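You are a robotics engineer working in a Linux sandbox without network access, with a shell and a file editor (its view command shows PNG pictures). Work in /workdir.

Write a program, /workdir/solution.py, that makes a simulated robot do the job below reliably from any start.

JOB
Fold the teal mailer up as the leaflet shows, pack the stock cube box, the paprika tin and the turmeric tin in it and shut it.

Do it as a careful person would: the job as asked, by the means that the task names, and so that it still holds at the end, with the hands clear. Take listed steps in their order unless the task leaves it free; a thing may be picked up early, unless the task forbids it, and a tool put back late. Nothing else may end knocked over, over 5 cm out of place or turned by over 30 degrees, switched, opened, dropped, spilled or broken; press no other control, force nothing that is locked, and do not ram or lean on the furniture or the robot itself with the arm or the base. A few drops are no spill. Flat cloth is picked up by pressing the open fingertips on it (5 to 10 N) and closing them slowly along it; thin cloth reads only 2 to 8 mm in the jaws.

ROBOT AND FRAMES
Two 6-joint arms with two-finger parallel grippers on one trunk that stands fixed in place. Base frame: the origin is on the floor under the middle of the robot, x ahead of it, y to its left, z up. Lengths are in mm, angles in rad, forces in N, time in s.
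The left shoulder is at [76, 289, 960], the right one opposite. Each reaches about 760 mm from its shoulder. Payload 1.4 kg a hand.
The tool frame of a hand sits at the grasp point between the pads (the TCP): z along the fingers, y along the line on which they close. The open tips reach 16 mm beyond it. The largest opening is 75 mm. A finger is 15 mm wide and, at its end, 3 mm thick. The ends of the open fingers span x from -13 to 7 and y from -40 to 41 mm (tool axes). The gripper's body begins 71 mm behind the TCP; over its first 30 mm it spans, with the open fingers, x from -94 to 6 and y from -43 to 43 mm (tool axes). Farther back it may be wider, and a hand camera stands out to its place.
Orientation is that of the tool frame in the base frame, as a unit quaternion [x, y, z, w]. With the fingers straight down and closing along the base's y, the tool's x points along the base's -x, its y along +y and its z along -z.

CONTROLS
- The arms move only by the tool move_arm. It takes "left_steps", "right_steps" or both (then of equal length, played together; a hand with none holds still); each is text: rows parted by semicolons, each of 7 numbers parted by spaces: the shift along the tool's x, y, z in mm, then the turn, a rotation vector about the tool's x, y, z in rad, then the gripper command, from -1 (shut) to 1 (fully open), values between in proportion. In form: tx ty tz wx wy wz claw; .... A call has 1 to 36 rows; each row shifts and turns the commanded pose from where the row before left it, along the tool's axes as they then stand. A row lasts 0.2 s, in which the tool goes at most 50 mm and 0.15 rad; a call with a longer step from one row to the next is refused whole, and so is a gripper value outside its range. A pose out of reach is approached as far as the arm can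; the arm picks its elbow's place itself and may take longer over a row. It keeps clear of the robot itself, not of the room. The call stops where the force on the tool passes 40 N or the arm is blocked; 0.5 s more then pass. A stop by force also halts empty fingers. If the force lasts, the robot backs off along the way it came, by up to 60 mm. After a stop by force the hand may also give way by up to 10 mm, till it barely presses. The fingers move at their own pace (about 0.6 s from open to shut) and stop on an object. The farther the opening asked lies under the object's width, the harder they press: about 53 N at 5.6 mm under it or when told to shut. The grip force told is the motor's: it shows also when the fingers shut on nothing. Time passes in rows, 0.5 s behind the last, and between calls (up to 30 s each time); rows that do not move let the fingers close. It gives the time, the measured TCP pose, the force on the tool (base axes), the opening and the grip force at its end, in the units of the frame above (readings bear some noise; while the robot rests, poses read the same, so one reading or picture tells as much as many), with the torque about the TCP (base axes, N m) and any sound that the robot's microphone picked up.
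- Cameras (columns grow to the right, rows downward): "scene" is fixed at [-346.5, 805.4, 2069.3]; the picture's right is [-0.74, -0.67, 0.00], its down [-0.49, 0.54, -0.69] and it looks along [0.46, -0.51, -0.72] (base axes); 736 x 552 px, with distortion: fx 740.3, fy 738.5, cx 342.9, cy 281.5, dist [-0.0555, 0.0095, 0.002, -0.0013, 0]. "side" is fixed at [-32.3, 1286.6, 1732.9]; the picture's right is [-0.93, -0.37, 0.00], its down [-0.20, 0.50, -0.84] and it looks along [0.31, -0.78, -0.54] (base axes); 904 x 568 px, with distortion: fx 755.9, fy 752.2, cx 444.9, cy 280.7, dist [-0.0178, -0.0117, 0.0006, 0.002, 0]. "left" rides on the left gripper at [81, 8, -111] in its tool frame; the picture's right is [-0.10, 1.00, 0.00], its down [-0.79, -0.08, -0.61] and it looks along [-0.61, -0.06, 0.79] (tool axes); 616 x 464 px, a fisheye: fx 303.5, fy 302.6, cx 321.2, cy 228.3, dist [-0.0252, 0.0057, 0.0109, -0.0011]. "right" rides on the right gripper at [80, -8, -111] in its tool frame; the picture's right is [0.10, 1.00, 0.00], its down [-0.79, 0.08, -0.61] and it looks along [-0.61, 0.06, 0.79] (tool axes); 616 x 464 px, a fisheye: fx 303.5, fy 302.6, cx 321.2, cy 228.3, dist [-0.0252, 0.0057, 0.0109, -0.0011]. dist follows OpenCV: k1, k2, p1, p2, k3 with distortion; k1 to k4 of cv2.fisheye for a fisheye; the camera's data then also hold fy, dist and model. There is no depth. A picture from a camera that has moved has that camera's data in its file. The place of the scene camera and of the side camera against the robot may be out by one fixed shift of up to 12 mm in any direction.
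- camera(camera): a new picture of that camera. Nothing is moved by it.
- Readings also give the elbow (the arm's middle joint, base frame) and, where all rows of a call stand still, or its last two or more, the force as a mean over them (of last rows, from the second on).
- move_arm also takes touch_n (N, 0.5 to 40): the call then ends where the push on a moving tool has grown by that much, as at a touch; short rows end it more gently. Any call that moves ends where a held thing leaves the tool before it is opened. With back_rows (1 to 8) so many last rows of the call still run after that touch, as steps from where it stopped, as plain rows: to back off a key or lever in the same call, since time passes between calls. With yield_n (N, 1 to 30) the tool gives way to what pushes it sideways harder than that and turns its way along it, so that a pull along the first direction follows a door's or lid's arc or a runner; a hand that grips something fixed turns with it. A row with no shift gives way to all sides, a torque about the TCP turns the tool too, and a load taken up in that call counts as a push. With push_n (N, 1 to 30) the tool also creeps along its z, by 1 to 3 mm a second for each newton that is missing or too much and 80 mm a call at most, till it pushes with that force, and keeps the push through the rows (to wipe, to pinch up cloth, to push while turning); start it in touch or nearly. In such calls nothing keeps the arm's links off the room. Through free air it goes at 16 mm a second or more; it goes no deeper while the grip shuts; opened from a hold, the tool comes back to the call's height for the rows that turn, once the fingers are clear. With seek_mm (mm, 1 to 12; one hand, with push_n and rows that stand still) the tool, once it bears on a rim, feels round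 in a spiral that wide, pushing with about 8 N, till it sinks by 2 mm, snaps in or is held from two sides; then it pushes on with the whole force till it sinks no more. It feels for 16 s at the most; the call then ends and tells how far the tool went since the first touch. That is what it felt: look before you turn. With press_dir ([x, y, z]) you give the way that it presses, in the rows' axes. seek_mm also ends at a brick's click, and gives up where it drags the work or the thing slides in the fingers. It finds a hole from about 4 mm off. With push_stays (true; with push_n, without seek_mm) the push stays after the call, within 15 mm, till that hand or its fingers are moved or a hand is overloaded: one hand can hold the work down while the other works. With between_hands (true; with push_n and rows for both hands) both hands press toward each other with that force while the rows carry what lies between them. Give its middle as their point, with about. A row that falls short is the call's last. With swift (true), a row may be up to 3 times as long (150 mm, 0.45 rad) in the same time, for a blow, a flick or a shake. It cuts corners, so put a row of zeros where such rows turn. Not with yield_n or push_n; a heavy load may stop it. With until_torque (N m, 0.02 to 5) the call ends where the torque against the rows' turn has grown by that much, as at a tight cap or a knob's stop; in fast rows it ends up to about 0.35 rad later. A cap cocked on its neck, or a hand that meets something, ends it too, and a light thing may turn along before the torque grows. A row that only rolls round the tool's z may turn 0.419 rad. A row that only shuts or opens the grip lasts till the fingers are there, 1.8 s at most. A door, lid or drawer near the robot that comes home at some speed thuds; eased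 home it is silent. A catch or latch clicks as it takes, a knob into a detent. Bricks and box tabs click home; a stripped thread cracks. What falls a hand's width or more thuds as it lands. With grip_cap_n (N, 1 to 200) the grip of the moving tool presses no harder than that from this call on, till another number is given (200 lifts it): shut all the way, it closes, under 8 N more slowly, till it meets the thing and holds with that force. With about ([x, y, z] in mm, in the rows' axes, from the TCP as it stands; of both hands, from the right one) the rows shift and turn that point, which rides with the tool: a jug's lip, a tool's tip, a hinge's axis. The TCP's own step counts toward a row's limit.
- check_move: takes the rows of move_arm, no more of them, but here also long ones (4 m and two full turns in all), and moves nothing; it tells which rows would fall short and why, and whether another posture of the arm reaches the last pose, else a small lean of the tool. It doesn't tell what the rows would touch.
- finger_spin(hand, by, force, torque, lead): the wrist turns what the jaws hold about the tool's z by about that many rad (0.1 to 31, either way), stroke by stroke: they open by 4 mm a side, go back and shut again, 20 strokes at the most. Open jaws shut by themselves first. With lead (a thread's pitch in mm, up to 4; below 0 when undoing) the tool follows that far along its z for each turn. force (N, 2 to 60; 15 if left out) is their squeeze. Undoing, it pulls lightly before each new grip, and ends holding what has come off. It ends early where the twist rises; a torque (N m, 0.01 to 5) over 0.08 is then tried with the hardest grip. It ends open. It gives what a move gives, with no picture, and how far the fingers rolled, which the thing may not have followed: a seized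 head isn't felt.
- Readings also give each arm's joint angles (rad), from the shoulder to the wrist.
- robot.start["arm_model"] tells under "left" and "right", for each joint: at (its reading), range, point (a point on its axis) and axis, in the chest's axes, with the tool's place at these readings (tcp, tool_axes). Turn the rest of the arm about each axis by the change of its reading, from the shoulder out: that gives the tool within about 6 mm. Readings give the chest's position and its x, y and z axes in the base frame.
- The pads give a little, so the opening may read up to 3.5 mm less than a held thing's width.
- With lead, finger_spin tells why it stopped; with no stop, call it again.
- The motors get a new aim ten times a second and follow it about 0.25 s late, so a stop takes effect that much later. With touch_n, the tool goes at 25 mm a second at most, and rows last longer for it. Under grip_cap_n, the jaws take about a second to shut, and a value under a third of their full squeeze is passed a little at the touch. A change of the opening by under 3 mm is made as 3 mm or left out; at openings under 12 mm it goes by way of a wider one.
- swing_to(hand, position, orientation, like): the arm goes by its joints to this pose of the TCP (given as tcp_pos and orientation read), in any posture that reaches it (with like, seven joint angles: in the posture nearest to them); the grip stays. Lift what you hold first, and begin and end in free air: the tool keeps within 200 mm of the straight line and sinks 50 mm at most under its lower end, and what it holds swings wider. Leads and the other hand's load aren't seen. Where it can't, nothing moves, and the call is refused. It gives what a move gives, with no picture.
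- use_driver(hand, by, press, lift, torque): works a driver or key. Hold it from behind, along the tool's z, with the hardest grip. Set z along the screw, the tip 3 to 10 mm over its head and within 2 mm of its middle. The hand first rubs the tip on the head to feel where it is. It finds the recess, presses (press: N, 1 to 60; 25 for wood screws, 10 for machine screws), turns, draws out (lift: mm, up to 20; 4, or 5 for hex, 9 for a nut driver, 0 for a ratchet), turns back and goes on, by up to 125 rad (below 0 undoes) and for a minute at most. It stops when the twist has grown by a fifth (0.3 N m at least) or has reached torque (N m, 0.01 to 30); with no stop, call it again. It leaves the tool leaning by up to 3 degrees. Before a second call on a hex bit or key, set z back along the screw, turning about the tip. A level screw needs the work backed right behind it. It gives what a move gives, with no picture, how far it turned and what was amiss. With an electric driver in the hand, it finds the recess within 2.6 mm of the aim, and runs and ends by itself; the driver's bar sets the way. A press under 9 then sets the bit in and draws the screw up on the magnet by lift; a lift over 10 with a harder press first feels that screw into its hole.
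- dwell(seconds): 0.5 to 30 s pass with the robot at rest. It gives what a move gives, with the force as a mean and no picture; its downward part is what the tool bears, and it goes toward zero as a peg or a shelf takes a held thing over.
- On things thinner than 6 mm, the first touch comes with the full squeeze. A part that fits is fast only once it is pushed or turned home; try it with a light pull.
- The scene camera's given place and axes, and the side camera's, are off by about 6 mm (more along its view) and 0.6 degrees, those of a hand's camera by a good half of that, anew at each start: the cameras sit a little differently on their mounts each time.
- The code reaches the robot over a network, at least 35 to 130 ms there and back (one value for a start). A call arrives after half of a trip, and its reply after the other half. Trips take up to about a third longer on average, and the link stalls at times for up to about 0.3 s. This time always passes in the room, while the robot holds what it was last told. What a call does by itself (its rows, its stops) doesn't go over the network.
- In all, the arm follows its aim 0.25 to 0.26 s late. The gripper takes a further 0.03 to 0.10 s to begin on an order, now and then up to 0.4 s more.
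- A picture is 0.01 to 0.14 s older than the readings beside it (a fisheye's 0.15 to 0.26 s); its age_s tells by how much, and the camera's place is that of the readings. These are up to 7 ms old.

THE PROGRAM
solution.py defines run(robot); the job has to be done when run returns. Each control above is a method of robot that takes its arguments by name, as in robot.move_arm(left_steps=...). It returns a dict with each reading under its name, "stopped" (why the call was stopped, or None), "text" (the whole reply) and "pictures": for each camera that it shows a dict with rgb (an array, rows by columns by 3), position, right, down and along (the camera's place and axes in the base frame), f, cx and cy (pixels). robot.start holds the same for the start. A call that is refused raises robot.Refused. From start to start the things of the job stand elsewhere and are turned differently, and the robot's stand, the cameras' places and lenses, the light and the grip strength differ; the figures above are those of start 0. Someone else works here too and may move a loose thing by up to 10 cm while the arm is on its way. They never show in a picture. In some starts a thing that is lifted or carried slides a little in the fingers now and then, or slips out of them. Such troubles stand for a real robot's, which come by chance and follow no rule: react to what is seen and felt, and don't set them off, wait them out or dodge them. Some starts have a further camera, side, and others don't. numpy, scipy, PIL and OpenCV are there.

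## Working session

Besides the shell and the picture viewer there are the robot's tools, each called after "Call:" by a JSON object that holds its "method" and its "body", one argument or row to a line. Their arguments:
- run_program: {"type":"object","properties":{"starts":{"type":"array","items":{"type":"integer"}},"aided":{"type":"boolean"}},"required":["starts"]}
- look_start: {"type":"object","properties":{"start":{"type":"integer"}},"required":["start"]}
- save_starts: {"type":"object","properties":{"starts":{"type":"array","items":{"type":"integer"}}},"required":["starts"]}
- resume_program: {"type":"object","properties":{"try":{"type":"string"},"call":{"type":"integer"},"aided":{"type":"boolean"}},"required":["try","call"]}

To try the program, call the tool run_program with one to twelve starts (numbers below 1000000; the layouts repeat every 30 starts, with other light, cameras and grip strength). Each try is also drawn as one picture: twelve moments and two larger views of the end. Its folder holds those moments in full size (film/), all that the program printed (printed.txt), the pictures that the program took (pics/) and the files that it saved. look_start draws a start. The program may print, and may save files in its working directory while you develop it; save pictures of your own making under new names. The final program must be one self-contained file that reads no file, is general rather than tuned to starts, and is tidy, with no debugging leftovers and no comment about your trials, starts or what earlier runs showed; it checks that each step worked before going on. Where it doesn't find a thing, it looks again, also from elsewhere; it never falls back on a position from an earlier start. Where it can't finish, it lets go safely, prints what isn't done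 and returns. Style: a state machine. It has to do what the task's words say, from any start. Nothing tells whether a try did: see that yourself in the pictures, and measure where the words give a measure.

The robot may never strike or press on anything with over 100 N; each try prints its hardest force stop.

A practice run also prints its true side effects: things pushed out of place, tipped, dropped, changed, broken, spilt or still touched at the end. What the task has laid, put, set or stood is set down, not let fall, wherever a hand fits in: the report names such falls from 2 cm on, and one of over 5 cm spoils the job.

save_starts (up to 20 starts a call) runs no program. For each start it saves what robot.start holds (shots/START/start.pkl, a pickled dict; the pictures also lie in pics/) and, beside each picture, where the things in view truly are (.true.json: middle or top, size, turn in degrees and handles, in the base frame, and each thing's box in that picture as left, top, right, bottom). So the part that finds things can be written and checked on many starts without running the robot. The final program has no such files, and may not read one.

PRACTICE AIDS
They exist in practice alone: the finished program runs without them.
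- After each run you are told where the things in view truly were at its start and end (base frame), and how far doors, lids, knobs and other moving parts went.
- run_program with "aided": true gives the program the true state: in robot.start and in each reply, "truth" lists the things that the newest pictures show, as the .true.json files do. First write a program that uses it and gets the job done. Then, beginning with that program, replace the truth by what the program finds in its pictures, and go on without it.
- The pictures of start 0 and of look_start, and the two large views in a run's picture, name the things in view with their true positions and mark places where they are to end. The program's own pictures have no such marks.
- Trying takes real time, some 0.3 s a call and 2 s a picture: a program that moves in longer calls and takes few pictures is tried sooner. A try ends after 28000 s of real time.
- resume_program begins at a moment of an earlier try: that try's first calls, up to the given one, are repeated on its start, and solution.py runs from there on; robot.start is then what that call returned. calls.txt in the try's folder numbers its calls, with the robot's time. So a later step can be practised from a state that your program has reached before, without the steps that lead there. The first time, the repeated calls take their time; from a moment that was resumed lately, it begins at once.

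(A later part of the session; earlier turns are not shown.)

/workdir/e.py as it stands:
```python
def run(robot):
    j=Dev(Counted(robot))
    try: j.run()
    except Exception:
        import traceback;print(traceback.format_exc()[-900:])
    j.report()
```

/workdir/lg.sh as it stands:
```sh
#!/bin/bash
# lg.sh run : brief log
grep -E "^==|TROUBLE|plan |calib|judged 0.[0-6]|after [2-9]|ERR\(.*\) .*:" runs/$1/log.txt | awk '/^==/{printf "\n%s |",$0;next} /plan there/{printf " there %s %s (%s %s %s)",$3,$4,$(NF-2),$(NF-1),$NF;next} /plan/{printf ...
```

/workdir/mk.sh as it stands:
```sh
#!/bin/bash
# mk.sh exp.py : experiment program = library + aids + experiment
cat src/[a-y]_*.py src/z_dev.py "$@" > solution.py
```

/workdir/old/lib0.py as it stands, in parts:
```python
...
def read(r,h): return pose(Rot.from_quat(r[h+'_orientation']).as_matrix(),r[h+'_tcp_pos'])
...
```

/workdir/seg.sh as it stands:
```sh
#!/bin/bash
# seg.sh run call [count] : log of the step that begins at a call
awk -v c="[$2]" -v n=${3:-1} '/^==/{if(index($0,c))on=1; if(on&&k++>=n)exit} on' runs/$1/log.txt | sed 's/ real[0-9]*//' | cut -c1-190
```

```bash
cd /workdir; ./lg.sh 097_start37; ./lg.sh 097_start46; c=$(grep "== set the back" runs/097_start37/log.txt | head -1 | sed 's/.*\[\(.*\)\].*/\1/'); ./seg.sh 097_start37 $c | cut -c1-110;  c=$(grep "== lift" runs/097_start37/log.txt | head -1 | sed 's/.*\[\(.*\)\].*/\1/'); ./seg.sh 097_start37 $c 2 | cut -c1-130
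```

```text
   calibrated [436.4 38.8 21.8] [3 7 3 3 2 2 3 4 1 4 2 92 5 3 2 2 2 1] M(440,37,22)
lift left wing [57] t93 | 0.3 m6.5 2.7 m7.3
lift left wing [73] t116 | 0.3 m6.5 2.7 m7.7
raise back wall [90] t145 | 0.3 m6.4   judged 0.68 after 1 M(450,45,22) B=65 wL=27
set back wall [123] t208 | 0.9 m6.3 ERR(2,-1,0) eRB:-30/0
crease front wall [155] t277 | 0.6 m7.0
set front wall [175] t330 | 0.9 m8.5
turn left back ear in [208] t392 |

   calibrated [484.5 250 2.4] [3 3 4 2 2 2 3 3 4 2 2 5 6 1 1 1 3 1 2] M(491,245,2)
lift left wing [57] t89 | 6.3 m3.4 there 4.1 m7.4 (487 218 23) 1.4 m10.3
lift left wing [77] t123 | 0.6 m6.5 3.1 m0.3
raise back wall [94] t152 | 0.6 m6.4
set back wall [127] t210 | 0.4 m5.8 ERR(2,-0,1) eRB:-31/0
crease front wall [159] t272 | 5.8 m2.9 there 3.7 m6.7 (418 125 -28) 5.0 m1.6
crease front wall [174] t314 | 1.5 m4.3
set front wall [194] t362 | 2.5 m9.1 ERR(-1,0,0) iR:5/0
turn left back ear in [227] t423 |

== set the back wall [123] t208
  plan 0.9 m6.3 67 -13 -1 45 17 147 -95 28 94 -40 -14
  confirmed 0.71 [-2.8 0.8 0.1]
  1.0 lag[0 -1 -1] P[-2 0 1] H14 s1 M(456,44,743,20,t1) B=72 lid=-2 wL=31
  2.0 lag[3 0 -1] P[-3 0 1] H14 s1 M(456,43,743,19,t1) B=82 wL=27
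  3.0 lag[11 2 -1] P[-3 0 0] H14 s1 B=100
  4.0 lag[2 3 -3] P[-3 0 -0] H15 s1 M(456,43,742,19) B=108
  5.0 lag[3 2 1] P[-3 1 -2] H16 s1 B=122
  6.0 lag[5 3 2] P[-3 1 -3] H15 s1 M(456,43,19) B=135
  7.0 lag[-2 3 -3] P[-2 1 -4] H16 s1 B=136 eLB=-2
  8.0 lag[-3 4 -6] P[-3 1 -13] H14 s1 B=142 eLB=-10
  8.7 lag[-6 4 -10] P[-4 2 -16] H16 s1 B=145 eLB=-16
  9.0 lag[-3 3 -9] P[-5 2 -18] H15 s1 B=147 eLB=-23
  9.0 lag[-2 3 -8] P[-5 2 -19] H15 s2 B=149 eLB=-28
  9.0 lag[-2 3 -7] P[-6 2 -19] H14 s2 B=151 eLB=-34
  9.0 lag[-3 3 -6] P[-6 2 -20] H15 s1 B=152 eLB=-40
  9.0 lag[-1 3 -5] P[-6 2 -20] H17 s1 B=154 eLB=-48 lid=-4
  9.0 lag[0 2 -4] P[-6 2 -20] H14 s2 B=155 eLB=-51 lid=-5
  held
  judged 0.79 after 1 M(455,42,742,20) B=93 eLB=-28
  SEEN (451.9,42.0,19.3) B=93 lid=-1 eLF=-1 eRF=1 eLB=-28 eRB=-30 oL=-1 oR=-1 tL=-1 iL=2 iR=2 wL=27 ERR(2,-1,0
== lift the left wing [57] t93
  plan 0.3 m6.5 108 43 30 186 32 4 12 90 -46 -20
  plan 2.7 m7.3 41
  confirmed 0.82 [-0.6 1.4 0 ]
  shut w56.2 M(440,40,742,23)
  lifted w36.5 M(443,41,742,22) wL=8
  judged 0.81 after 1 M(442,39,742,22)
  SEEN (439.4,40.0,21.6) eRF=1 eLB=1 eRB=1 tR=-1 iL=1 iR=1 wL=9 ERR(1,-1,-0) 
== lift the left wing [73] t116
  plan 0.3 m6.5 108 43 30 186 32 4 12 90 -46 -20
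  plan 2.7 m7.7 41
  confirmed 0.82 [0.1 0.5 0.1]
  shut w56.2 M(443,43,742,23)
  lifted w41.4 M(445,42,742,22) wL=50
  judged 0.82 after 1 M(444,42,742,23)
  SEEN (441.2,41.5,22.0) eLF=-1 eRF=1 eRB=1 tL=-1 tR=-1 iL=2 iR=1 wL=21 ERR(1,-1,-0) 
```

```bash
cd /workdir && grep "^==" runs/097_start37/log.txt runs/097_start46/log.txt | cut -c10-; ls -l --time-style=full-iso runs/097_start37 | awk '{print $7,$9}' | cut -c1-8,19- | head -40 | tr '\n' ' '; for s in 32 37 52 56; do grep "^==" runs/088_start$s/log.txt | tail -1; done; grep "^==" runs/085_start0/log.txt | tail -1
```

```text
start37/log.txt:== lift the left wing [57] t93 real150
start37/log.txt:== lift the left wing [73] t116 real190
start37/log.txt:== raise the back wall [90] t145 real239
start37/log.txt:== set the back wall [123] t208 real354
start37/log.txt:== crease the front wall [155] t277 real473
start37/log.txt:== set the front wall [175] t330 real564
start37/log.txt:== turn the left back ear in [208] t392 real660
start46/log.txt:== lift the left wing [57] t89 real145
start46/log.txt:== lift the left wing [77] t123 real208
start46/log.txt:== raise the back wall [94] t152 real254
start46/log.txt:== set the back wall [127] t210 real371
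start46/log.txt:== crease the front wall [159] t272 real483
start46/log.txt:== crease the front wall [174] t314 real548
start46/log.txt:== set the front wall [194] t362 real632
start46/log.txt:== turn the left back ear in [227] t423 real727
  00:00:00 calls.txt 07:05:27 ck_0057.pkl 07:06:06 ck_0073.pkl 07:06:55 ck_0090.pkl 07:08:50 ck_0123.pkl 07:10:49 ck_0155.pkl 07:12:20 ck_0175.pkl 07:13:56 ck_0208.pkl 07:14:21 film 00:00:00 film.png 07:13:56 log.txt 07:13:54 pics 07:13:56 printed.txt 07:05:26 rec_0057.pkl 07:06:05 rec_0073.pkl 07:06:54 rec_0090.pkl 07:08:49 rec_0123.pkl 07:10:48 rec_0155.pkl 07:12:19 rec_0175.pkl 07:13:55 rec_0208.pkl 07:02:55 solution.py == set the front wall [308] t698 real1194
== None [838] t1663 real3081
== set the front wall [438] t912 real1470
== turn the left back ear in [338] t764 real1241
== None [781] t1350 real2047
```

```bash
cd /workdir && ./mk.sh x_dev.py e.py; python3 -c "import ast;ast.parse(open('solution.py').read())"; mkdir -p bak && tar czf bak/src_$(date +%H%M).tgz src
```

```text
(no output)
```

Call:
{"method": "run_program", "body": {
  "starts": [63,64,65,66,68,70,72,75,76,77,78,79],
  "aided": true
}}

```text
start 63: the program ran to its end; ended at 1508 s after 719 calls; force stops 0; side effects: none; picture: runs/098_start63/film.png
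truly, at the start (base frame, mm): teal mailer middle [451.0, 131.0, 741.0], turned -113.0 degrees; stock cube box middle [636.0, -157.0, 762.0], turned -70.0 degrees; teal mailer inside top [455.0, 130.0, 743.0], turned -113.0 degrees; paprika tin middle [556.0, -186.0, 762.0], turned -70.0 degrees; turmeric tin middle [476.0, -215.0, 762.0], turned -70.0 degrees; teal mailer right front ear middle [325.0, 53.0, 741.0], turned to -0.0 degrees (shut 90.0, open 0.0); teal mailer front wall middle [370.0, 165.0, 741.0], turned to 0.0 degrees (shut 90.0, open 0.0); teal mailer right outer wall middle [402.0, 14.0, 741.0], turned to -0.0 degrees (shut 90.0, open 0.0); teal mailer right wall top middle [390.0, -16.0, 741.0], turned to 0.0 degrees (shut 90.0, open 0.0); teal mailer right inner wall middle [377.0, -45.0, 741.0], turned to 0.0 degrees (shut 90.0, open 0.0); teal mailer right back ear middle [485.0, -14.0, 741.0], turned to 0.0 degrees (shut 90.0, open 0.0); teal mailer left front ear middle [418.0, 277.0, 741.0], turned to -0.0 degrees (shut 90.0, open 0.0); teal mailer back wall middle [533.0, 97.0, 741.0], turned to -0.0 degrees (shut 90.0, open 0.0); teal mailer left outer wall middle [500.0, 249.0, 741.0], turned to -0.0 degrees (shut 90.0, open 0.0); teal mailer left wall top middle [513.0, 279.0, 741.0], turned to 0.0 degrees (shut 90.0, open 0.0); teal mailer right lid wing middle [572.0, -36.0, 741.0], turned to 0.0 degrees (shut 90.0, open 0.0)
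truly, at the end (base frame, mm): teal mailer right wall top middle [402.0, -99.0, 800.0], turned to 82.4 degrees (shut 90.0, open 0.0); teal mailer left wall top middle [414.0, 91.0, 800.0], turned to 81.2 degrees (shut 90.0, open 0.0); teal mailer right lid wing middle [403.0, -89.0, 776.0], turned to 94.7 degrees (shut 90.0, open 0.0); teal mailer lid middle [409.0, -4.0, 797.0], turned to 91.5 degrees (shut 90.0, open 0.0); teal mailer right inner wall middle [403.0, -95.0, 772.0], turned to 96.9 degrees (shut 90.0, open 0.0); teal mailer right outer wall middle [402.0, -102.0, 771.0], turned to 89.6 degrees (shut 90.0, open 0.0); teal mailer left lid wing middle [413.0, 79.0, 776.0], turned to 102.1 degrees (shut 90.0, open 0.0); teal mailer left inner wall middle [413.0, 88.0, 772.0], turned to 98.0 degrees (shut 90.0, open 0.0); teal mailer left outer wall middle [414.0, 95.0, 771.0], turned to 89.6 degrees (shut 90.0, open 0.0); teal mailer front wall middle [349.0, 0.0, 770.0], turned to 89.5 degrees (shut 90.0, open 0.0); teal mailer tuck flap middle [352.0, 0.0, 769.0], turned to 88.1 degrees (shut 90.0, open 0.0); teal mailer back wall middle [467.0, -7.0, 771.0], turned to 90.8 degrees (shut 90.0, open 0.0); goods board middle [556.0, -186.0, 746.0], turned -70.0 degrees
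truly, parts that move: teal mailer right front ear turns from 90 (shut) to 0 (open) degrees: -0 at the start, -72.6 to 150.2 on the way, 89.5 at the end; teal mailer front wall turns from 90 (shut) to 0 (open) degrees: 0 at the start, 0 to 160.8 on the way, 89.5 at the end; teal mailer right outer wall turns from 90 (shut) to 0 (open) degrees: -0 at the start, -0 to 90.4 on the way, 89.6 at the end; teal mailer right wall top turns from 90 (shut) to 0 (open) degrees: 0 at the start, 0 to 98.2 on the way, 82.4 at the end; teal mailer right inner wall turns from 90 (shut) to 0 (open) degrees: 0 at the start, 0 to 109.6 on the way, 96.9 at the end; teal mailer right back ear turns from 90 (shut) to 0 (open) degrees: 0 at the start, -32 to 143.5 on the way, 89.5 at the end; teal mailer left front ear turns from 90 (shut) to 0 (open) degrees: -0 at the start, -72.6 to 151.7 on the way, 89.5 at the end; teal mailer back wall turns from 90 (shut) to 0 (open) degrees: -0 at the start, -0.1 to 155.9 on the way, 90.8 at the end
{} shifts 3 mishaps 0 end at None (407.5,-5.3,-3.6) F=89 B=92 lid=91 flap=85 eLF=89 eRF=89 eLB=84 eRB=84 oL=97 oR=89 tL=79 tR=79 iL=101 iR=101 wL=74 wR=74

start 64: the program ran to its end; ended at 339 s after 204 calls; force stops 0; side effects: none; picture: runs/098_start64/film.png
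truly, at the start (base frame, mm): teal mailer middle [502.0, 274.0, 741.0], turned -95.0 degrees; stock cube box middle [631.0, -65.0, 762.0], turned -79.0 degrees; teal mailer inside top [506.0, 273.0, 743.0], turned -95.0 degrees; paprika tin middle [548.0, -81.0, 762.0], turned -79.0 degrees; turmeric tin middle [464.0, -98.0, 762.0], turned -79.0 degrees; teal mailer right front ear middle [406.0, 160.0, 741.0], turned to -0.0 degrees (shut 90.0, open 0.0); teal mailer front wall middle [415.0, 281.0, 741.0], turned to 0.0 degrees (shut 90.0, open 0.0); teal mailer right outer wall middle [492.0, 147.0, 741.0], turned to -0.0 degrees (shut 90.0, open 0.0); teal mailer right wall top middle [489.0, 114.0, 741.0], turned to 0.0 degrees (shut 90.0, open 0.0); teal mailer right inner wall middle [486.0, 83.0, 741.0], turned to 0.0 degrees (shut 90.0, open 0.0); teal mailer left front ear middle [426.0, 402.0, 741.0], turned to -0.0 degrees (shut 90.0, open 0.0); teal mailer right back ear middle [578.0, 146.0, 741.0], turned to 0.0 degrees (shut 90.0, open 0.0); teal mailer left outer wall middle [513.0, 401.0, 741.0], turned to -0.0 degrees (shut 90.0, open 0.0); teal mailer back wall middle [590.0, 266.0, 741.0], turned to -0.0 degrees (shut 90.0, open 0.0); teal mailer left wall top middle [515.0, 433.0, 741.0], turned to 0.0 degrees (shut 90.0, open 0.0); teal mailer left inner wall middle [518.0, 465.0, 741.0], turned to 0.0 degrees (shut 90.0, open 0.0)
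truly, at the end (base frame, mm): teal mailer middle [457.0, 219.0, 742.0], turned -80.0 degrees; stock cube box middle [631.0, -65.0, 762.0], turned -79.0 degrees; teal mailer inside top [461.0, 220.0, 743.0], turned -80.0 degrees; paprika tin middle [548.0, -81.0, 762.0], turned -79.0 degrees; turmeric tin middle [464.0, -98.0, 762.0], turned -79.0 degrees; teal mailer left front ear middle [351.0, 324.0, 742.0], turned to 0.0 degrees (shut 90.0, open 0.0); teal mailer right front ear middle [393.0, 85.0, 742.0], turned to 0.0 degrees (shut 90.0, open 0.0); teal mailer left outer wall middle [435.0, 345.0, 742.0], turned to 0.0 degrees (shut 90.0, open 0.0); teal mailer left wall top middle [430.0, 377.0, 742.0], turned to 0.2 degrees (shut 90.0, open 0.0); teal mailer right outer wall middle [479.0, 94.0, 742.0], turned to 0.0 degrees (shut 90.0, open 0.0); teal mailer left inner wall middle [424.0, 408.0, 742.0], turned to -0.0 degrees (shut 90.0, open 0.0); teal mailer front wall middle [371.0, 204.0, 742.0], turned to 0.1 degrees (shut 90.0, open 0.0); teal mailer right wall top middle [485.0, 62.0, 742.0], turned to 0.2 degrees (shut 90.0, open 0.0); teal mailer right inner wall middle [490.0, 31.0, 742.0], turned to -0.0 degrees (shut 90.0, open 0.0); teal mailer left back ear middle [522.0, 354.0, 742.0], turned to 0.2 degrees (shut 90.0, open 0.0); teal mailer right back ear middle [564.0, 115.0, 742.0], turned to 0.0 degrees (shut 90.0, open 0.0)
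truly, parts that move: teal mailer right front ear turns from 90 (shut) to 0 (open) degrees: -0 at the start, -0 to -0 on the way, 0 at the end; teal mailer front wall turns from 90 (shut) to 0 (open) degrees: 0 at the start, 0 to 0.1 on the way, 0.1 at the end; teal mailer right outer wall turns from 90 (shut) to 0 (open) degrees: -0 at the start, -0 to -0 on the way, 0 at the end; teal mailer right wall top turns from 90 (shut) to 0 (open) degrees: 0 at the start, 0 to 0.6 on the way, 0.2 at the end; teal mailer right inner wall turns from 90 (shut) to 0 (open) degrees: 0 at the start, 0 to 0 on the way, -0 at the end; teal mailer left front ear turns from 90 (shut) to 0 (open) degrees: -0 at the start, -0 to -0 on the way, 0 at the end; teal mailer right back ear turns from 90 (shut) to 0 (open) degrees: 0 at the start, 0 to 0 on the way, 0 at the end; teal mailer left outer wall turns from 90 (shut) to 0 (open) degrees: -0 at the start, -0 to 0.1 on the way, 0 at the end
{'raise the back wall': 4} shifts 1 mishaps 4 end at raise the back wall (456.7,221.6,10.6) F=-1 eLF=-1 eLB=-1 eRB=-1 oL=-1 oR=-2 tL=2 tR=2 iR=1 wL=19 wR=-1

start 65: the program ran to its end; ended at 1170 s after 542 calls; force stops 0; side effects: none; picture: runs/098_start65/film.png
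truly, at the start (base frame, mm): teal mailer middle [444.0, 105.0, 741.0], turned -127.0 degrees; stock cube box middle [400.0, -291.0, 762.0], turned 82.0 degrees; teal mailer inside top [447.0, 103.0, 743.0], turned -127.0 degrees; paprika tin middle [484.0, -303.0, 762.0], turned 82.0 degrees; turmeric tin middle [568.0, -315.0, 762.0], turned 82.0 degrees; teal mailer right front ear middle [302.0, 60.0, 741.0], turned to 0.0 degrees (shut 90.0, open 0.0); teal mailer right wall top middle [348.0, -23.0, 741.0], turned to -0.0 degrees (shut 90.0, open 0.0); teal mailer right outer wall middle [368.0, 3.0, 741.0], turned to 0.0 degrees (shut 90.0, open 0.0); teal mailer right inner wall middle [329.0, -49.0, 741.0], turned to 0.0 degrees (shut 90.0, open 0.0); teal mailer front wall middle [374.0, 158.0, 741.0], turned to 0.0 degrees (shut 90.0, open 0.0); teal mailer right back ear middle [441.0, -44.0, 741.0], turned to -0.0 degrees (shut 90.0, open 0.0); teal mailer back wall middle [514.0, 52.0, 741.0], turned to -0.0 degrees (shut 90.0, open 0.0); teal mailer left front ear middle [447.0, 254.0, 741.0], turned to -0.0 degrees (shut 90.0, open 0.0); teal mailer right lid wing middle [520.0, -87.0, 741.0], turned to 0.0 degrees (shut 90.0, open 0.0); teal mailer left outer wall middle [520.0, 207.0, 741.0], turned to 0.0 degrees (shut 90.0, open 0.0); teal mailer lid middle [584.0, 0.0, 741.0], turned to 0.0 degrees (shut 90.0, open 0.0)
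truly, at the end (base frame, mm): teal mailer middle [425.0, 76.0, 741.0], turned -80.0 degrees; stock cube box middle [400.0, -291.0, 762.0], turned 82.0 degrees; teal mailer inside top [429.0, 77.0, 743.0], turned -80.0 degrees; paprika tin middle [484.0, -303.0, 762.0], turned 82.0 degrees; turmeric tin middle [568.0, -315.0, 762.0], turned 82.0 degrees; teal mailer tuck flap middle [557.0, 100.0, 925.0], turned to -1.3 degrees (shut 90.0, open 0.0); teal mailer right inner wall middle [446.0, -39.0, 815.0], turned to 57.8 degrees (shut 90.0, open 0.0); teal mailer left lid wing middle [500.0, 198.0, 853.0], turned to 22.7 degrees (shut 90.0, open 0.0); teal mailer right lid wing middle [545.0, -13.0, 850.0], turned to 0.0 degrees (shut 90.0, open 0.0); teal mailer right wall top middle [449.0, -57.0, 790.0], turned to 23.1 degrees (shut 90.0, open 0.0); teal mailer lid middle [526.0, 94.0, 849.0], turned to -0.7 degrees (shut 90.0, open 0.0); teal mailer left front ear middle [376.0, 163.0, 770.0], turned to 91.5 degrees (shut 90.0, open 0.0); teal mailer right front ear middle [409.0, -25.0, 770.0], turned to 86.9 degrees (shut 90.0, open 0.0); teal mailer front wall middle [367.0, 66.0, 770.0], turned to 88.9 degrees (shut 90.0, open 0.0); teal mailer left back ear middle [452.0, 181.0, 777.0], turned to 82.5 degrees (shut 90.0, open 0.0); teal mailer right outer wall middle [446.0, -39.0, 764.0], turned to 51.4 degrees (shut 90.0, open 0.0)
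truly, parts that move: teal mailer right front ear turns from 90 (shut) to 0 (open) degrees: 0 at the start, -74.9 to 148.3 on the way, 86.9 at the end; teal mailer right wall top turns from 90 (shut) to 0 (open) degrees: -0 at the start, -0 to 48.3 on the way, 23.1 at the end; teal mailer right outer wall turns from 90 (shut) to 0 (open) degrees: 0 at the start, 0 to 91 on the way, 51.4 at the end; teal mailer right inner wall turns from 90 (shut) to 0 (open) degrees: 0 at the start, 0 to 100 on the way, 57.8 at the end; teal mailer front wall turns from 90 (shut) to 0 (open) degrees: 0 at the start, 0 to 161.5 on the way, 88.9 at the end; teal mailer right back ear turns from 90 (shut) to 0 (open) degrees: -0 at the start, -44.3 to 140.4 on the way, 82 at the end; teal mailer back wall turns from 90 (shut) to 0 (open) degrees: -0 at the start, -0.1 to 156.3 on the way, 68.3 at the end; teal mailer left front ear turns from 90 (shut) to 0 (open) degrees: -0 at the start, -74.9 to 153.9 on the way, 91.5 at the end
{'turn the left back ear in': 2, 'turn the right back ear in': 2, 'crease the right side': 4} shifts 3 mishaps 0 end at crease the right side (435.5,70.8,9.7) F=88 B=69 lid=-2 eLF=91 eRF=93 eLB=82 eRB=80 oL=-1 oR=-3 tL=3 tR=-12 iL=-2 iR=-13 wL=21

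start 66: the program ran to its end; ended at 1288 s after 584 calls; force stops 0; side effects: none; picture: runs/098_start66/film.png
truly, at the start (base frame, mm): teal mailer middle [412.0, 79.0, 741.0], turned -81.0 degrees; stock cube box middle [572.0, -306.0, 762.0], turned -75.0 degrees; teal mailer inside top [416.0, 80.0, 743.0], turned -81.0 degrees; paprika tin middle [490.0, -328.0, 762.0], turned -75.0 degrees; turmeric tin middle [407.0, -350.0, 762.0], turned -75.0 degrees; teal mailer front wall middle [325.0, 66.0, 741.0], turned to 0.0 degrees (shut 90.0, open 0.0); teal mailer left front ear middle [308.0, 186.0, 741.0], turned to -0.0 degrees (shut 90.0, open 0.0); teal mailer right front ear middle [344.0, -54.0, 741.0], turned to -0.0 degrees (shut 90.0, open 0.0); teal mailer left outer wall middle [393.0, 205.0, 741.0], turned to -0.0 degrees (shut 90.0, open 0.0); teal mailer right outer wall middle [431.0, -47.0, 741.0], turned to -0.0 degrees (shut 90.0, open 0.0); teal mailer left wall top middle [388.0, 237.0, 741.0], turned to 0.0 degrees (shut 90.0, open 0.0); teal mailer right wall top middle [436.0, -79.0, 741.0], turned to 0.0 degrees (shut 90.0, open 0.0); teal mailer back wall middle [499.0, 92.0, 741.0], turned to -0.0 degrees (shut 90.0, open 0.0); teal mailer left inner wall middle [384.0, 269.0, 741.0], turned to 0.0 degrees (shut 90.0, open 0.0); teal mailer right inner wall middle [441.0, -110.0, 741.0], turned to 0.0 degrees (shut 90.0, open 0.0); teal mailer left back ear middle [480.0, 212.0, 741.0], turned to 0.0 degrees (shut 90.0, open 0.0)
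truly, at the end (base frame, mm): teal mailer middle [435.0, 55.0, 741.0], turned -85.0 degrees; stock cube box middle [572.0, -306.0, 762.0], turned -75.0 degrees; teal mailer inside top [439.0, 55.0, 743.0], turned -85.0 degrees; paprika tin middle [490.0, -328.0, 762.0], turned -75.0 degrees; turmeric tin middle [407.0, -350.0, 762.0], turned -75.0 degrees; teal mailer tuck flap middle [514.0, 61.0, 939.0], turned to 1.5 degrees (shut 90.0, open 0.0); teal mailer left lid wing middle [490.0, 166.0, 858.0], turned to 22.8 degrees (shut 90.0, open 0.0); teal mailer right lid wing middle [515.0, -48.0, 858.0], turned to 0.0 degrees (shut 90.0, open 0.0); teal mailer lid middle [506.0, 60.0, 856.0], turned to 0.4 degrees (shut 90.0, open 0.0); teal mailer left front ear middle [395.0, 147.0, 769.0], turned to 89.8 degrees (shut 90.0, open 0.0); teal mailer right front ear middle [410.0, -45.0, 769.0], turned to 84.2 degrees (shut 90.0, open 0.0); teal mailer front wall middle [377.0, 50.0, 770.0], turned to 90.2 degrees (shut 90.0, open 0.0); teal mailer left back ear middle [464.0, 155.0, 772.0], turned to 83.6 degrees (shut 90.0, open 0.0); teal mailer right back ear middle [479.0, -40.0, 772.0], turned to 83.9 degrees (shut 90.0, open 0.0); teal mailer left outer wall middle [425.0, 182.0, 742.0], turned to 0.4 degrees (shut 90.0, open 0.0); teal mailer right wall top middle [448.0, -104.0, 753.0], turned to 0.3 degrees (shut 90.0, open 0.0)
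truly, parts that move: teal mailer front wall turns from 90 (shut) to 0 (open) degrees: 0 at the start, 0 to 161.2 on the way, 90.2 at the end; teal mailer left front ear turns from 90 (shut) to 0 (open) degrees: -0 at the start, -73.8 to 152.4 on the way, 89.8 at the end; teal mailer right front ear turns from 90 (shut) to 0 (open) degrees: -0 at the start, -73.8 to 147.2 on the way, 84.2 at the end; teal mailer left outer wall turns from 90 (shut) to 0 (open) degrees: -0 at the start, -0 to 1.1 on the way, 0.4 at the end; teal mailer right outer wall turns from 90 (shut) to 0 (open) degrees: -0 at the start, -0 to 27 on the way, 10.5 at the end; teal mailer left wall top turns from 90 (shut) to 0 (open) degrees: 0 at the start, 0 to 0.2 on the way, 0.1 at the end; teal mailer right wall top turns from 90 (shut) to 0 (open) degrees: 0 at the start, 0 to 0.3 on the way, 0.3 at the end; teal mailer back wall turns from 90 (shut) to 0 (open) degrees: -0 at the start, -0.1 to 155.2 on the way, 83.8 at the end
SHORT ['right hand out of reach, approached as far as the arm can: row 1 (row 1: the arm would meet the other arm; short by 13.0 mm and 0.017 rad)']
SHORT ['right hand out of reach, approached as far as the arm can: row 4 (row 4: the arm would meet the other arm; short by 19.0 mm and 0.017 rad)']
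SHORT ['right hand out of reach, approached as far as the arm can: row 4 (row 4: the arm would meet the other arm; short by 17.0 mm and 0.017 rad)']
SHORT ['right hand out of reach, approached as far as the arm can: row 4 (row 4: the arm would meet the other arm; short by 18.0 mm and 0.017 rad)']
SHORT ['right hand out of reach, approached as far as the arm can: row 4 (row 4: the arm would meet the other arm; short by 18.0 mm and 0.017 rad)']
{'set the back wall': 2, 'set the front wall': 2, 'turn the right back ear in': 2, 'crease the right side': 2, 'roll the right side in': 4} shifts 4 mishaps 2 end at roll the right side in (434.6,55.8,4.7) F=89 B=84 lid=-1 flap=4 eLF=89 eRF=84 eLB=84 eRB=83 oL=-3 oR=8 tL=3 tR=1 iL=2 iR=7 wL=23

start 68: the program ran to its end; ended at 2243 s after 1006 calls; force stops 0; side effects: none; picture: runs/098_start68/film.png
truly, at the start (base frame, mm): teal mailer middle [376.0, 186.0, 741.0], turned -99.0 degrees; stock cube box middle [397.0, -119.0, 762.0], turned 2.0 degrees; teal mailer inside top [380.0, 185.0, 743.0], turned -99.0 degrees; paprika tin middle [400.0, -204.0, 762.0], turned 2.0 degrees; turmeric tin middle [404.0, -289.0, 762.0], turned 2.0 degrees; teal mailer right inner wall middle [345.0, -3.0, 741.0], turned to 0.0 degrees (shut 90.0, open 0.0); teal mailer right front ear middle [271.0, 80.0, 741.0], turned to -0.0 degrees (shut 90.0, open 0.0); goods board middle [400.0, -204.0, 746.0], turned 2.0 degrees; teal mailer front wall middle [289.0, 200.0, 741.0], turned to 0.0 degrees (shut 90.0, open 0.0); teal mailer right outer wall middle [355.0, 60.0, 741.0], turned to -0.0 degrees (shut 90.0, open 0.0); teal mailer right wall top middle [350.0, 28.0, 741.0], turned to 0.0 degrees (shut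 90.0, open 0.0); teal mailer right back ear middle [442.0, 52.0, 741.0], turned to 0.0 degrees (shut 90.0, open 0.0); teal mailer back wall middle [463.0, 172.0, 741.0], turned to -0.0 degrees (shut 90.0, open 0.0); teal mailer left front ear middle [309.0, 319.0, 741.0], turned to -0.0 degrees (shut 90.0, open 0.0); teal mailer left outer wall middle [396.0, 312.0, 741.0], turned to -0.0 degrees (shut 90.0, open 0.0); teal mailer left wall top middle [401.0, 344.0, 741.0], turned to 0.0 degrees (shut 90.0, open 0.0)
truly, at the end (base frame, mm): teal mailer middle [383.0, 130.0, 741.0], turned -111.0 degrees; paprika tin middle [364.0, 96.0, 753.0], turned -27.0 degrees; turmeric tin middle [384.0, 153.0, 753.0], turned -17.0 degrees; teal mailer left lid wing middle [416.0, 208.0, 828.0], turned to 95.6 degrees (shut 90.0, open 0.0); teal mailer left front ear middle [386.0, 231.0, 769.0], turned to 89.5 degrees (shut 90.0, open 0.0); teal mailer left wall top middle [417.0, 219.0, 800.0], turned to 82.2 degrees (shut 90.0, open 0.0); teal mailer tuck flap middle [344.0, 145.0, 871.0], turned to 76.7 degrees (shut 90.0, open 0.0); teal mailer left outer wall middle [418.0, 222.0, 771.0], turned to 89.6 degrees (shut 90.0, open 0.0); teal mailer left inner wall middle [415.0, 216.0, 772.0], turned to 97.1 degrees (shut 90.0, open 0.0); teal mailer front wall middle [328.0, 151.0, 770.0], turned to 89.5 degrees (shut 90.0, open 0.0); teal mailer lid middle [402.0, 123.0, 842.0], turned to 42.2 degrees (shut 90.0, open 0.0); goods board middle [400.0, -204.0, 746.0], turned 2.0 degrees; teal mailer right lid wing middle [358.0, 52.0, 828.0], turned to 102.5 degrees (shut 90.0, open 0.0); teal mailer back wall middle [438.0, 109.0, 771.0], turned to 90.5 degrees (shut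 90.0, open 0.0); teal mailer right wall top middle [350.0, 41.0, 800.0], turned to 82.2 degrees (shut 90.0, open 0.0); teal mailer right inner wall middle [351.0, 45.0, 772.0], turned to 97.0 degrees (shut 90.0, open 0.0)
truly, parts that move: teal mailer right inner wall turns from 90 (shut) to 0 (open) degrees: 0 at the start, 0 to 110.1 on the way, 97 at the end; teal mailer right front ear turns from 90 (shut) to 0 (open) degrees: -0 at the start, -70.9 to 145.5 on the way, 89.5 at the end; teal mailer front wall turns from 90 (shut) to 0 (open) degrees: 0 at the start, 0 to 160.3 on the way, 89.5 at the end; teal mailer right outer wall turns from 90 (shut) to 0 (open) degrees: -0 at the start, -0 to 90.4 on the way, 89.6 at the end; teal mailer right wall top turns from 90 (shut) to 0 (open) degrees: 0 at the start, 0 to 99 on the way, 82.2 at the end; teal mailer right back ear turns from 90 (shut) to 0 (open) degrees: 0 at the start, -31.8 to 143 on the way, 89.5 at the end; teal mailer back wall turns from 90 (shut) to 0 (open) degrees: -0 at the start, -0.1 to 155.8 on the way, 90.5 at the end; teal mailer left front ear turns from 90 (shut) to 0 (open) degrees: -0 at the start, -70.9 to 146.4 on the way, 89.5 at the end
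SHORT ['right hand out of reach, approached as far as the arm can: row 11 (row 11: joint 4 at its end (1 is at the shoulder); short by 31.0 mm and 0.14 rad)']
Not done: tuck the flap in, and all that follows it. Last trouble: right hand out of reach, approached as far as the arm can: row 11 (row 11: joint 4 at its end (1 is at the shoulder); short by 31.0 mm and 0.14 rad).
{'fold the flap': 3, 'tuck the flap in': 3} shifts 13 mishaps 8 end at tuck the flap in (398.5,107.0,-2.8) F=89 B=91 lid=39 flap=79 eLF=86 eRF=85 eLB=87 eRB=83 oL=97 oR=90 tL=79 tR=79 iL=101 iR=101 wL=87 wR=102

start 70: the program ran to its end; ended at 1718 s after 804 calls; force stops 0; side effects: none; picture: runs/098_start70/film.png
truly, at the start (base frame, mm): teal mailer middle [447.0, 110.0, 741.0], turned -101.0 degrees; stock cube box middle [490.0, -382.0, 762.0], turned -180.0 degrees; teal mailer inside top [451.0, 109.0, 743.0], turned -101.0 degrees; paprika tin middle [490.0, -297.0, 762.0], turned -180.0 degrees; turmeric tin middle [490.0, -212.0, 762.0], turned -180.0 degrees; teal mailer front wall middle [361.0, 127.0, 741.0], turned to -0.0 degrees (shut 90.0, open 0.0); teal mailer right front ear middle [338.0, 8.0, 741.0], turned to -0.0 degrees (shut 90.0, open 0.0); teal mailer right outer wall middle [422.0, -16.0, 741.0], turned to -0.0 degrees (shut 90.0, open 0.0); teal mailer right wall top middle [416.0, -47.0, 741.0], turned to 0.0 degrees (shut 90.0, open 0.0); teal mailer left front ear middle [385.0, 245.0, 741.0], turned to -0.0 degrees (shut 90.0, open 0.0); teal mailer right inner wall middle [410.0, -78.0, 741.0], turned to 0.0 degrees (shut 90.0, open 0.0); teal mailer back wall middle [533.0, 92.0, 741.0], turned to -0.0 degrees (shut 90.0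, open 0.0); teal mailer left outer wall middle [471.0, 235.0, 741.0], turned to -0.0 degrees (shut 90.0, open 0.0); teal mailer right back ear middle [508.0, -26.0, 741.0], turned to 0.0 degrees (shut 90.0, open 0.0); teal mailer left wall top middle [478.0, 266.0, 741.0], turned to 0.0 degrees (shut 90.0, open 0.0); teal mailer left back ear middle [555.0, 212.0, 741.0], turned to 0.0 degrees (shut 90.0, open 0.0)
truly, at the end (base frame, mm): teal mailer middle [445.0, 8.0, 741.0], turned -72.0 degrees; stock cube box middle [475.0, 13.0, 753.0], turned -70.0 degrees; paprika tin middle [444.0, -24.0, 753.0], turned -124.0 degrees; turmeric tin middle [420.0, 35.0, 753.0], turned -176.0 degrees; teal mailer tuck flap middle [400.0, -7.0, 866.0], turned to 72.5 degrees (shut 90.0, open 0.0); teal mailer left lid wing middle [420.0, 89.0, 825.0], turned to 96.8 degrees (shut 90.0, open 0.0); teal mailer right lid wing middle [472.0, -73.0, 824.0], turned to 93.7 degrees (shut 90.0, open 0.0); teal mailer lid middle [461.0, 13.0, 839.0], turned to 45.2 degrees (shut 90.0, open 0.0); teal mailer left wall top middle [416.0, 99.0, 800.0], turned to 81.1 degrees (shut 90.0, open 0.0); teal mailer right wall top middle [474.0, -83.0, 800.0], turned to 82.0 degrees (shut 90.0, open 0.0); teal mailer left inner wall middle [417.0, 95.0, 772.0], turned to 98.1 degrees (shut 90.0, open 0.0); teal mailer left outer wall middle [415.0, 102.0, 771.0], turned to 89.6 degrees (shut 90.0, open 0.0); teal mailer front wall middle [389.0, -10.0, 770.0], turned to 90.7 degrees (shut 90.0, open 0.0); teal mailer right inner wall middle [473.0, -79.0, 772.0], turned to 97.3 degrees (shut 90.0, open 0.0); teal mailer right outer wall middle [475.0, -86.0, 771.0], turned to 89.6 degrees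 (shut 90.0, open 0.0); teal mailer back wall middle [501.0, 26.0, 771.0], turned to 91.3 degrees (shut 90.0, open 0.0)
truly, parts that move: teal mailer front wall turns from 90 (shut) to 0 (open) degrees: -0 at the start, -0 to 160 on the way, 90.7 at the end; teal mailer right front ear turns from 90 (shut) to 0 (open) degrees: -0 at the start, -69.8 to 146.8 on the way, 89.5 at the end; teal mailer right outer wall turns from 90 (shut) to 0 (open) degrees: -0 at the start, -0 to 90.4 on the way, 89.6 at the end; teal mailer right wall top turns from 90 (shut) to 0 (open) degrees: 0 at the start, 0 to 98.2 on the way, 82 at the end; teal mailer left front ear turns from 90 (shut) to 0 (open) degrees: -0 at the start, -69.8 to 146.5 on the way, 89.5 at the end; teal mailer right inner wall turns from 90 (shut) to 0 (open) degrees: 0 at the start, 0 to 110.2 on the way, 97.3 at the end; teal mailer back wall turns from 90 (shut) to 0 (open) degrees: -0 at the start, -0.1 to 156.4 on the way, 91.3 at the end; teal mailer left outer wall turns from 90 (shut) to 0 (open) degrees: -0 at the start, -0 to 90.4 on the way, 89.6 at the end
{'lift the left wing': 2, 'pack the paprika tin': 2, 'tuck the flap in': 4} shifts 2 mishaps 1 end at tuck the flap in (450.4,4.0,16.9) F=90 B=92 lid=44 flap=73 eLF=86 eRF=86 eLB=84 eRB=82 oL=99 oR=90 tL=79 tR=79 iL=101 iR=101 wL=89 wR=89

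start 72: the program ran to its end; ended at 1227 s after 620 calls; force stops 0; side effects: none; picture: runs/098_start72/film.png
truly, at the start (base frame, mm): teal mailer middle [429.0, 129.0, 741.0], turned -120.0 degrees; stock cube box middle [551.0, -202.0, 762.0], turned -80.0 degrees; teal mailer inside top [432.0, 127.0, 743.0], turned -120.0 degrees; paprika tin middle [467.0, -217.0, 762.0], turned -80.0 degrees; turmeric tin middle [383.0, -232.0, 762.0], turned -80.0 degrees; goods board middle [467.0, -217.0, 746.0], turned -80.0 degrees; teal mailer right inner wall middle [333.0, -37.0, 741.0], turned to 0.0 degrees (shut 90.0, open 0.0); teal mailer right front ear middle [293.0, 68.0, 741.0], turned to -0.0 degrees (shut 90.0, open 0.0); teal mailer right wall top middle [349.0, -9.0, 741.0], turned to 0.0 degrees (shut 90.0, open 0.0); teal mailer right back ear middle [443.0, -19.0, 741.0], turned to 0.0 degrees (shut 90.0, open 0.0); teal mailer right outer wall middle [365.0, 19.0, 741.0], turned to -0.0 degrees (shut 90.0, open 0.0); teal mailer front wall middle [353.0, 173.0, 741.0], turned to 0.0 degrees (shut 90.0, open 0.0); teal mailer right lid wing middle [527.0, -53.0, 741.0], turned to 0.0 degrees (shut 90.0, open 0.0); teal mailer back wall middle [505.0, 85.0, 741.0], turned to -0.0 degrees (shut 90.0, open 0.0); teal mailer left front ear middle [415.0, 277.0, 741.0], turned to -0.0 degrees (shut 90.0, open 0.0); teal mailer lid middle [580.0, 41.0, 741.0], turned to -0.0 degrees (shut 90.0, open 0.0)
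truly, at the end (base frame, mm): teal mailer middle [353.0, 73.0, 741.0], turned -48.0 degrees; stock cube box middle [551.0, -201.0, 762.0], turned -80.0 degrees; teal mailer inside top [356.0, 76.0, 743.0], turned -48.0 degrees; paprika tin middle [482.0, -177.0, 762.0], turned -81.0 degrees; turmeric tin middle [384.0, -232.0, 762.0], turned -80.0 degrees; teal mailer tuck flap middle [428.0, 141.0, 935.0], turned to 0.2 degrees (shut 90.0, open 0.0); teal mailer left lid wing middle [337.0, 201.0, 858.0], turned to 27.8 degrees (shut 90.0, open 0.0); teal mailer lid middle [415.0, 129.0, 854.0], turned to -0.3 degrees (shut 90.0, open 0.0); teal mailer right lid wing middle [487.0, 49.0, 856.0], turned to 0.1 degrees (shut 90.0, open 0.0); teal mailer right inner wall middle [445.0, -30.0, 805.0], turned to 53.9 degrees (shut 90.0, open 0.0); teal mailer right front ear middle [390.0, -24.0, 772.0], turned to 85.8 degrees (shut 90.0, open 0.0); teal mailer left back ear middle [315.0, 173.0, 774.0], turned to 79.6 degrees (shut 90.0, open 0.0); teal mailer right wall top middle [452.0, -37.0, 776.0], turned to 28.2 degrees (shut 90.0, open 0.0); teal mailer front wall middle [306.0, 31.0, 770.0], turned to 82.2 degrees (shut 90.0, open 0.0); teal mailer right back ear middle [447.0, 27.0, 774.0], turned to 83.9 degrees (shut 90.0, open 0.0); teal mailer back wall middle [401.0, 117.0, 770.0], turned to 77.8 degrees (shut 90.0, open 0.0)
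truly, parts that move: teal mailer right inner wall turns from 90 (shut) to 0 (open) degrees: 0 at the start, -0.1 to 92.8 on the way, 53.9 at the end; teal mailer right front ear turns from 90 (shut) to 0 (open) degrees: -0 at the start, -70.2 to 146 on the way, 85.8 at the end; teal mailer right wall top turns from 90 (shut) to 0 (open) degrees: 0 at the start, -0.1 to 75.7 on the way, 28.2 at the end; teal mailer right back ear turns from 90 (shut) to 0 (open) degrees: 0 at the start, -56.2 to 144.2 on the way, 83.9 at the end; teal mailer right outer wall turns from 90 (shut) to 0 (open) degrees: -0 at the start, -0 to 90.5 on the way, 50.3 at the end; teal mailer front wall turns from 90 (shut) to 0 (open) degrees: 0 at the start, 0 to 160 on the way, 82.2 at the end; teal mailer right lid wing turns from 90 (shut) to 0 (open) degrees: 0 at the start, 0 to 0.2 on the way, 0.1 at the end; teal mailer back wall turns from 90 (shut) to 0 (open) degrees: -0 at the start, -0.1 to 157.1 on the way, 77.8 at the end
SHORT ['right hand out of reach, approached as far as the arm can: row 1 (row 1: the arm would meet the other arm; short by 4.0 mm and 0.052 rad)']
{'lift the left wing': 2, 'turn the left back ear in': 2, 'turn the left front ear in': 2, 'turn the right back ear in': 2, 'roll the right side in': 4} shifts 3 mishaps 1 end at roll the right side in (347.6,70.5,41.9) F=82 B=78 lid=-1 flap=2 eLF=71 eRF=90 eLB=79 eRB=88 oR=29 tL=-1 tR=75 iL=6 iR=8 wL=27

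start 75: the program ran to its end; ended at 286 s after 177 calls; force stops 0; side effects: kit box lid is still touched; kit box left dust is still touched; picture: runs/098_start75/film.png
truly, at the start (base frame, mm): teal mailer middle [459.0, 252.0, 741.0], turned -90.0 degrees; stock cube box middle [689.0, -59.0, 762.0], turned -53.0 degrees; teal mailer inside top [463.0, 252.0, 743.0], turned -90.0 degrees; paprika tin middle [621.0, -110.0, 762.0], turned -53.0 degrees; turmeric tin middle [553.0, -162.0, 762.0], turned -53.0 degrees; teal mailer right front ear middle [372.0, 131.0, 741.0], turned to -0.0 degrees (shut 90.0, open 0.0); teal mailer front wall middle [372.0, 252.0, 741.0], turned to 0.0 degrees (shut 90.0, open 0.0); teal mailer right outer wall middle [458.0, 124.0, 741.0], turned to -0.0 degrees (shut 90.0, open 0.0); teal mailer right wall top middle [458.0, 92.0, 741.0], turned to 0.0 degrees (shut 90.0, open 0.0); teal mailer right inner wall middle [458.0, 60.0, 741.0], turned to 0.0 degrees (shut 90.0, open 0.0); teal mailer left front ear middle [374.0, 374.0, 741.0], turned to -0.0 degrees (shut 90.0, open 0.0); teal mailer right back ear middle [545.0, 130.0, 741.0], turned to 0.0 degrees (shut 90.0, open 0.0); teal mailer back wall middle [548.0, 251.0, 741.0], turned to -0.0 degrees (shut 90.0, open 0.0); teal mailer left outer wall middle [460.0, 379.0, 741.0], turned to -0.0 degrees (shut 90.0, open 0.0); teal mailer left wall top middle [461.0, 412.0, 741.0], turned to 0.0 degrees (shut 90.0, open 0.0); teal mailer right lid wing middle [634.0, 142.0, 741.0], turned to 0.0 degrees (shut 90.0, open 0.0)
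truly, at the end (base frame, mm): teal mailer middle [418.0, 144.0, 742.0], turned -84.0 degrees; stock cube box middle [689.0, -59.0, 762.0], turned -53.0 degrees; teal mailer inside top [422.0, 144.0, 743.0], turned -84.0 degrees; paprika tin middle [621.0, -110.0, 762.0], turned -53.0 degrees; turmeric tin middle [553.0, -162.0, 762.0], turned -53.0 degrees; teal mailer left lid wing middle [582.0, 269.0, 747.0], turned to 15.1 degrees (shut 90.0, open 0.0); teal mailer left back ear middle [492.0, 273.0, 742.0], turned to 0.2 degrees (shut 90.0, open 0.0); teal mailer lid middle [592.0, 162.0, 741.0], turned to 0.0 degrees (shut 90.0, open 0.0); teal mailer tuck flap middle [674.0, 171.0, 742.0], turned to 0.3 degrees (shut 90.0, open 0.0); teal mailer back wall middle [506.0, 153.0, 742.0], turned to -0.1 degrees (shut 90.0, open 0.0); teal mailer left outer wall middle [405.0, 270.0, 742.0], turned to 0.0 degrees (shut 90.0, open 0.0); teal mailer left wall top middle [402.0, 303.0, 742.0], turned to 0.2 degrees (shut 90.0, open 0.0); teal mailer left inner wall middle [398.0, 334.0, 742.0], turned to -0.0 degrees (shut 90.0, open 0.0); teal mailer right lid wing middle [605.0, 54.0, 742.0], turned to 0.1 degrees (shut 90.0, open 0.0); teal mailer right back ear middle [517.0, 32.0, 742.0], turned to 0.0 degrees (shut 90.0, open 0.0); teal mailer left front ear middle [319.0, 255.0, 742.0], turned to 0.0 degrees (shut 90.0, open 0.0)
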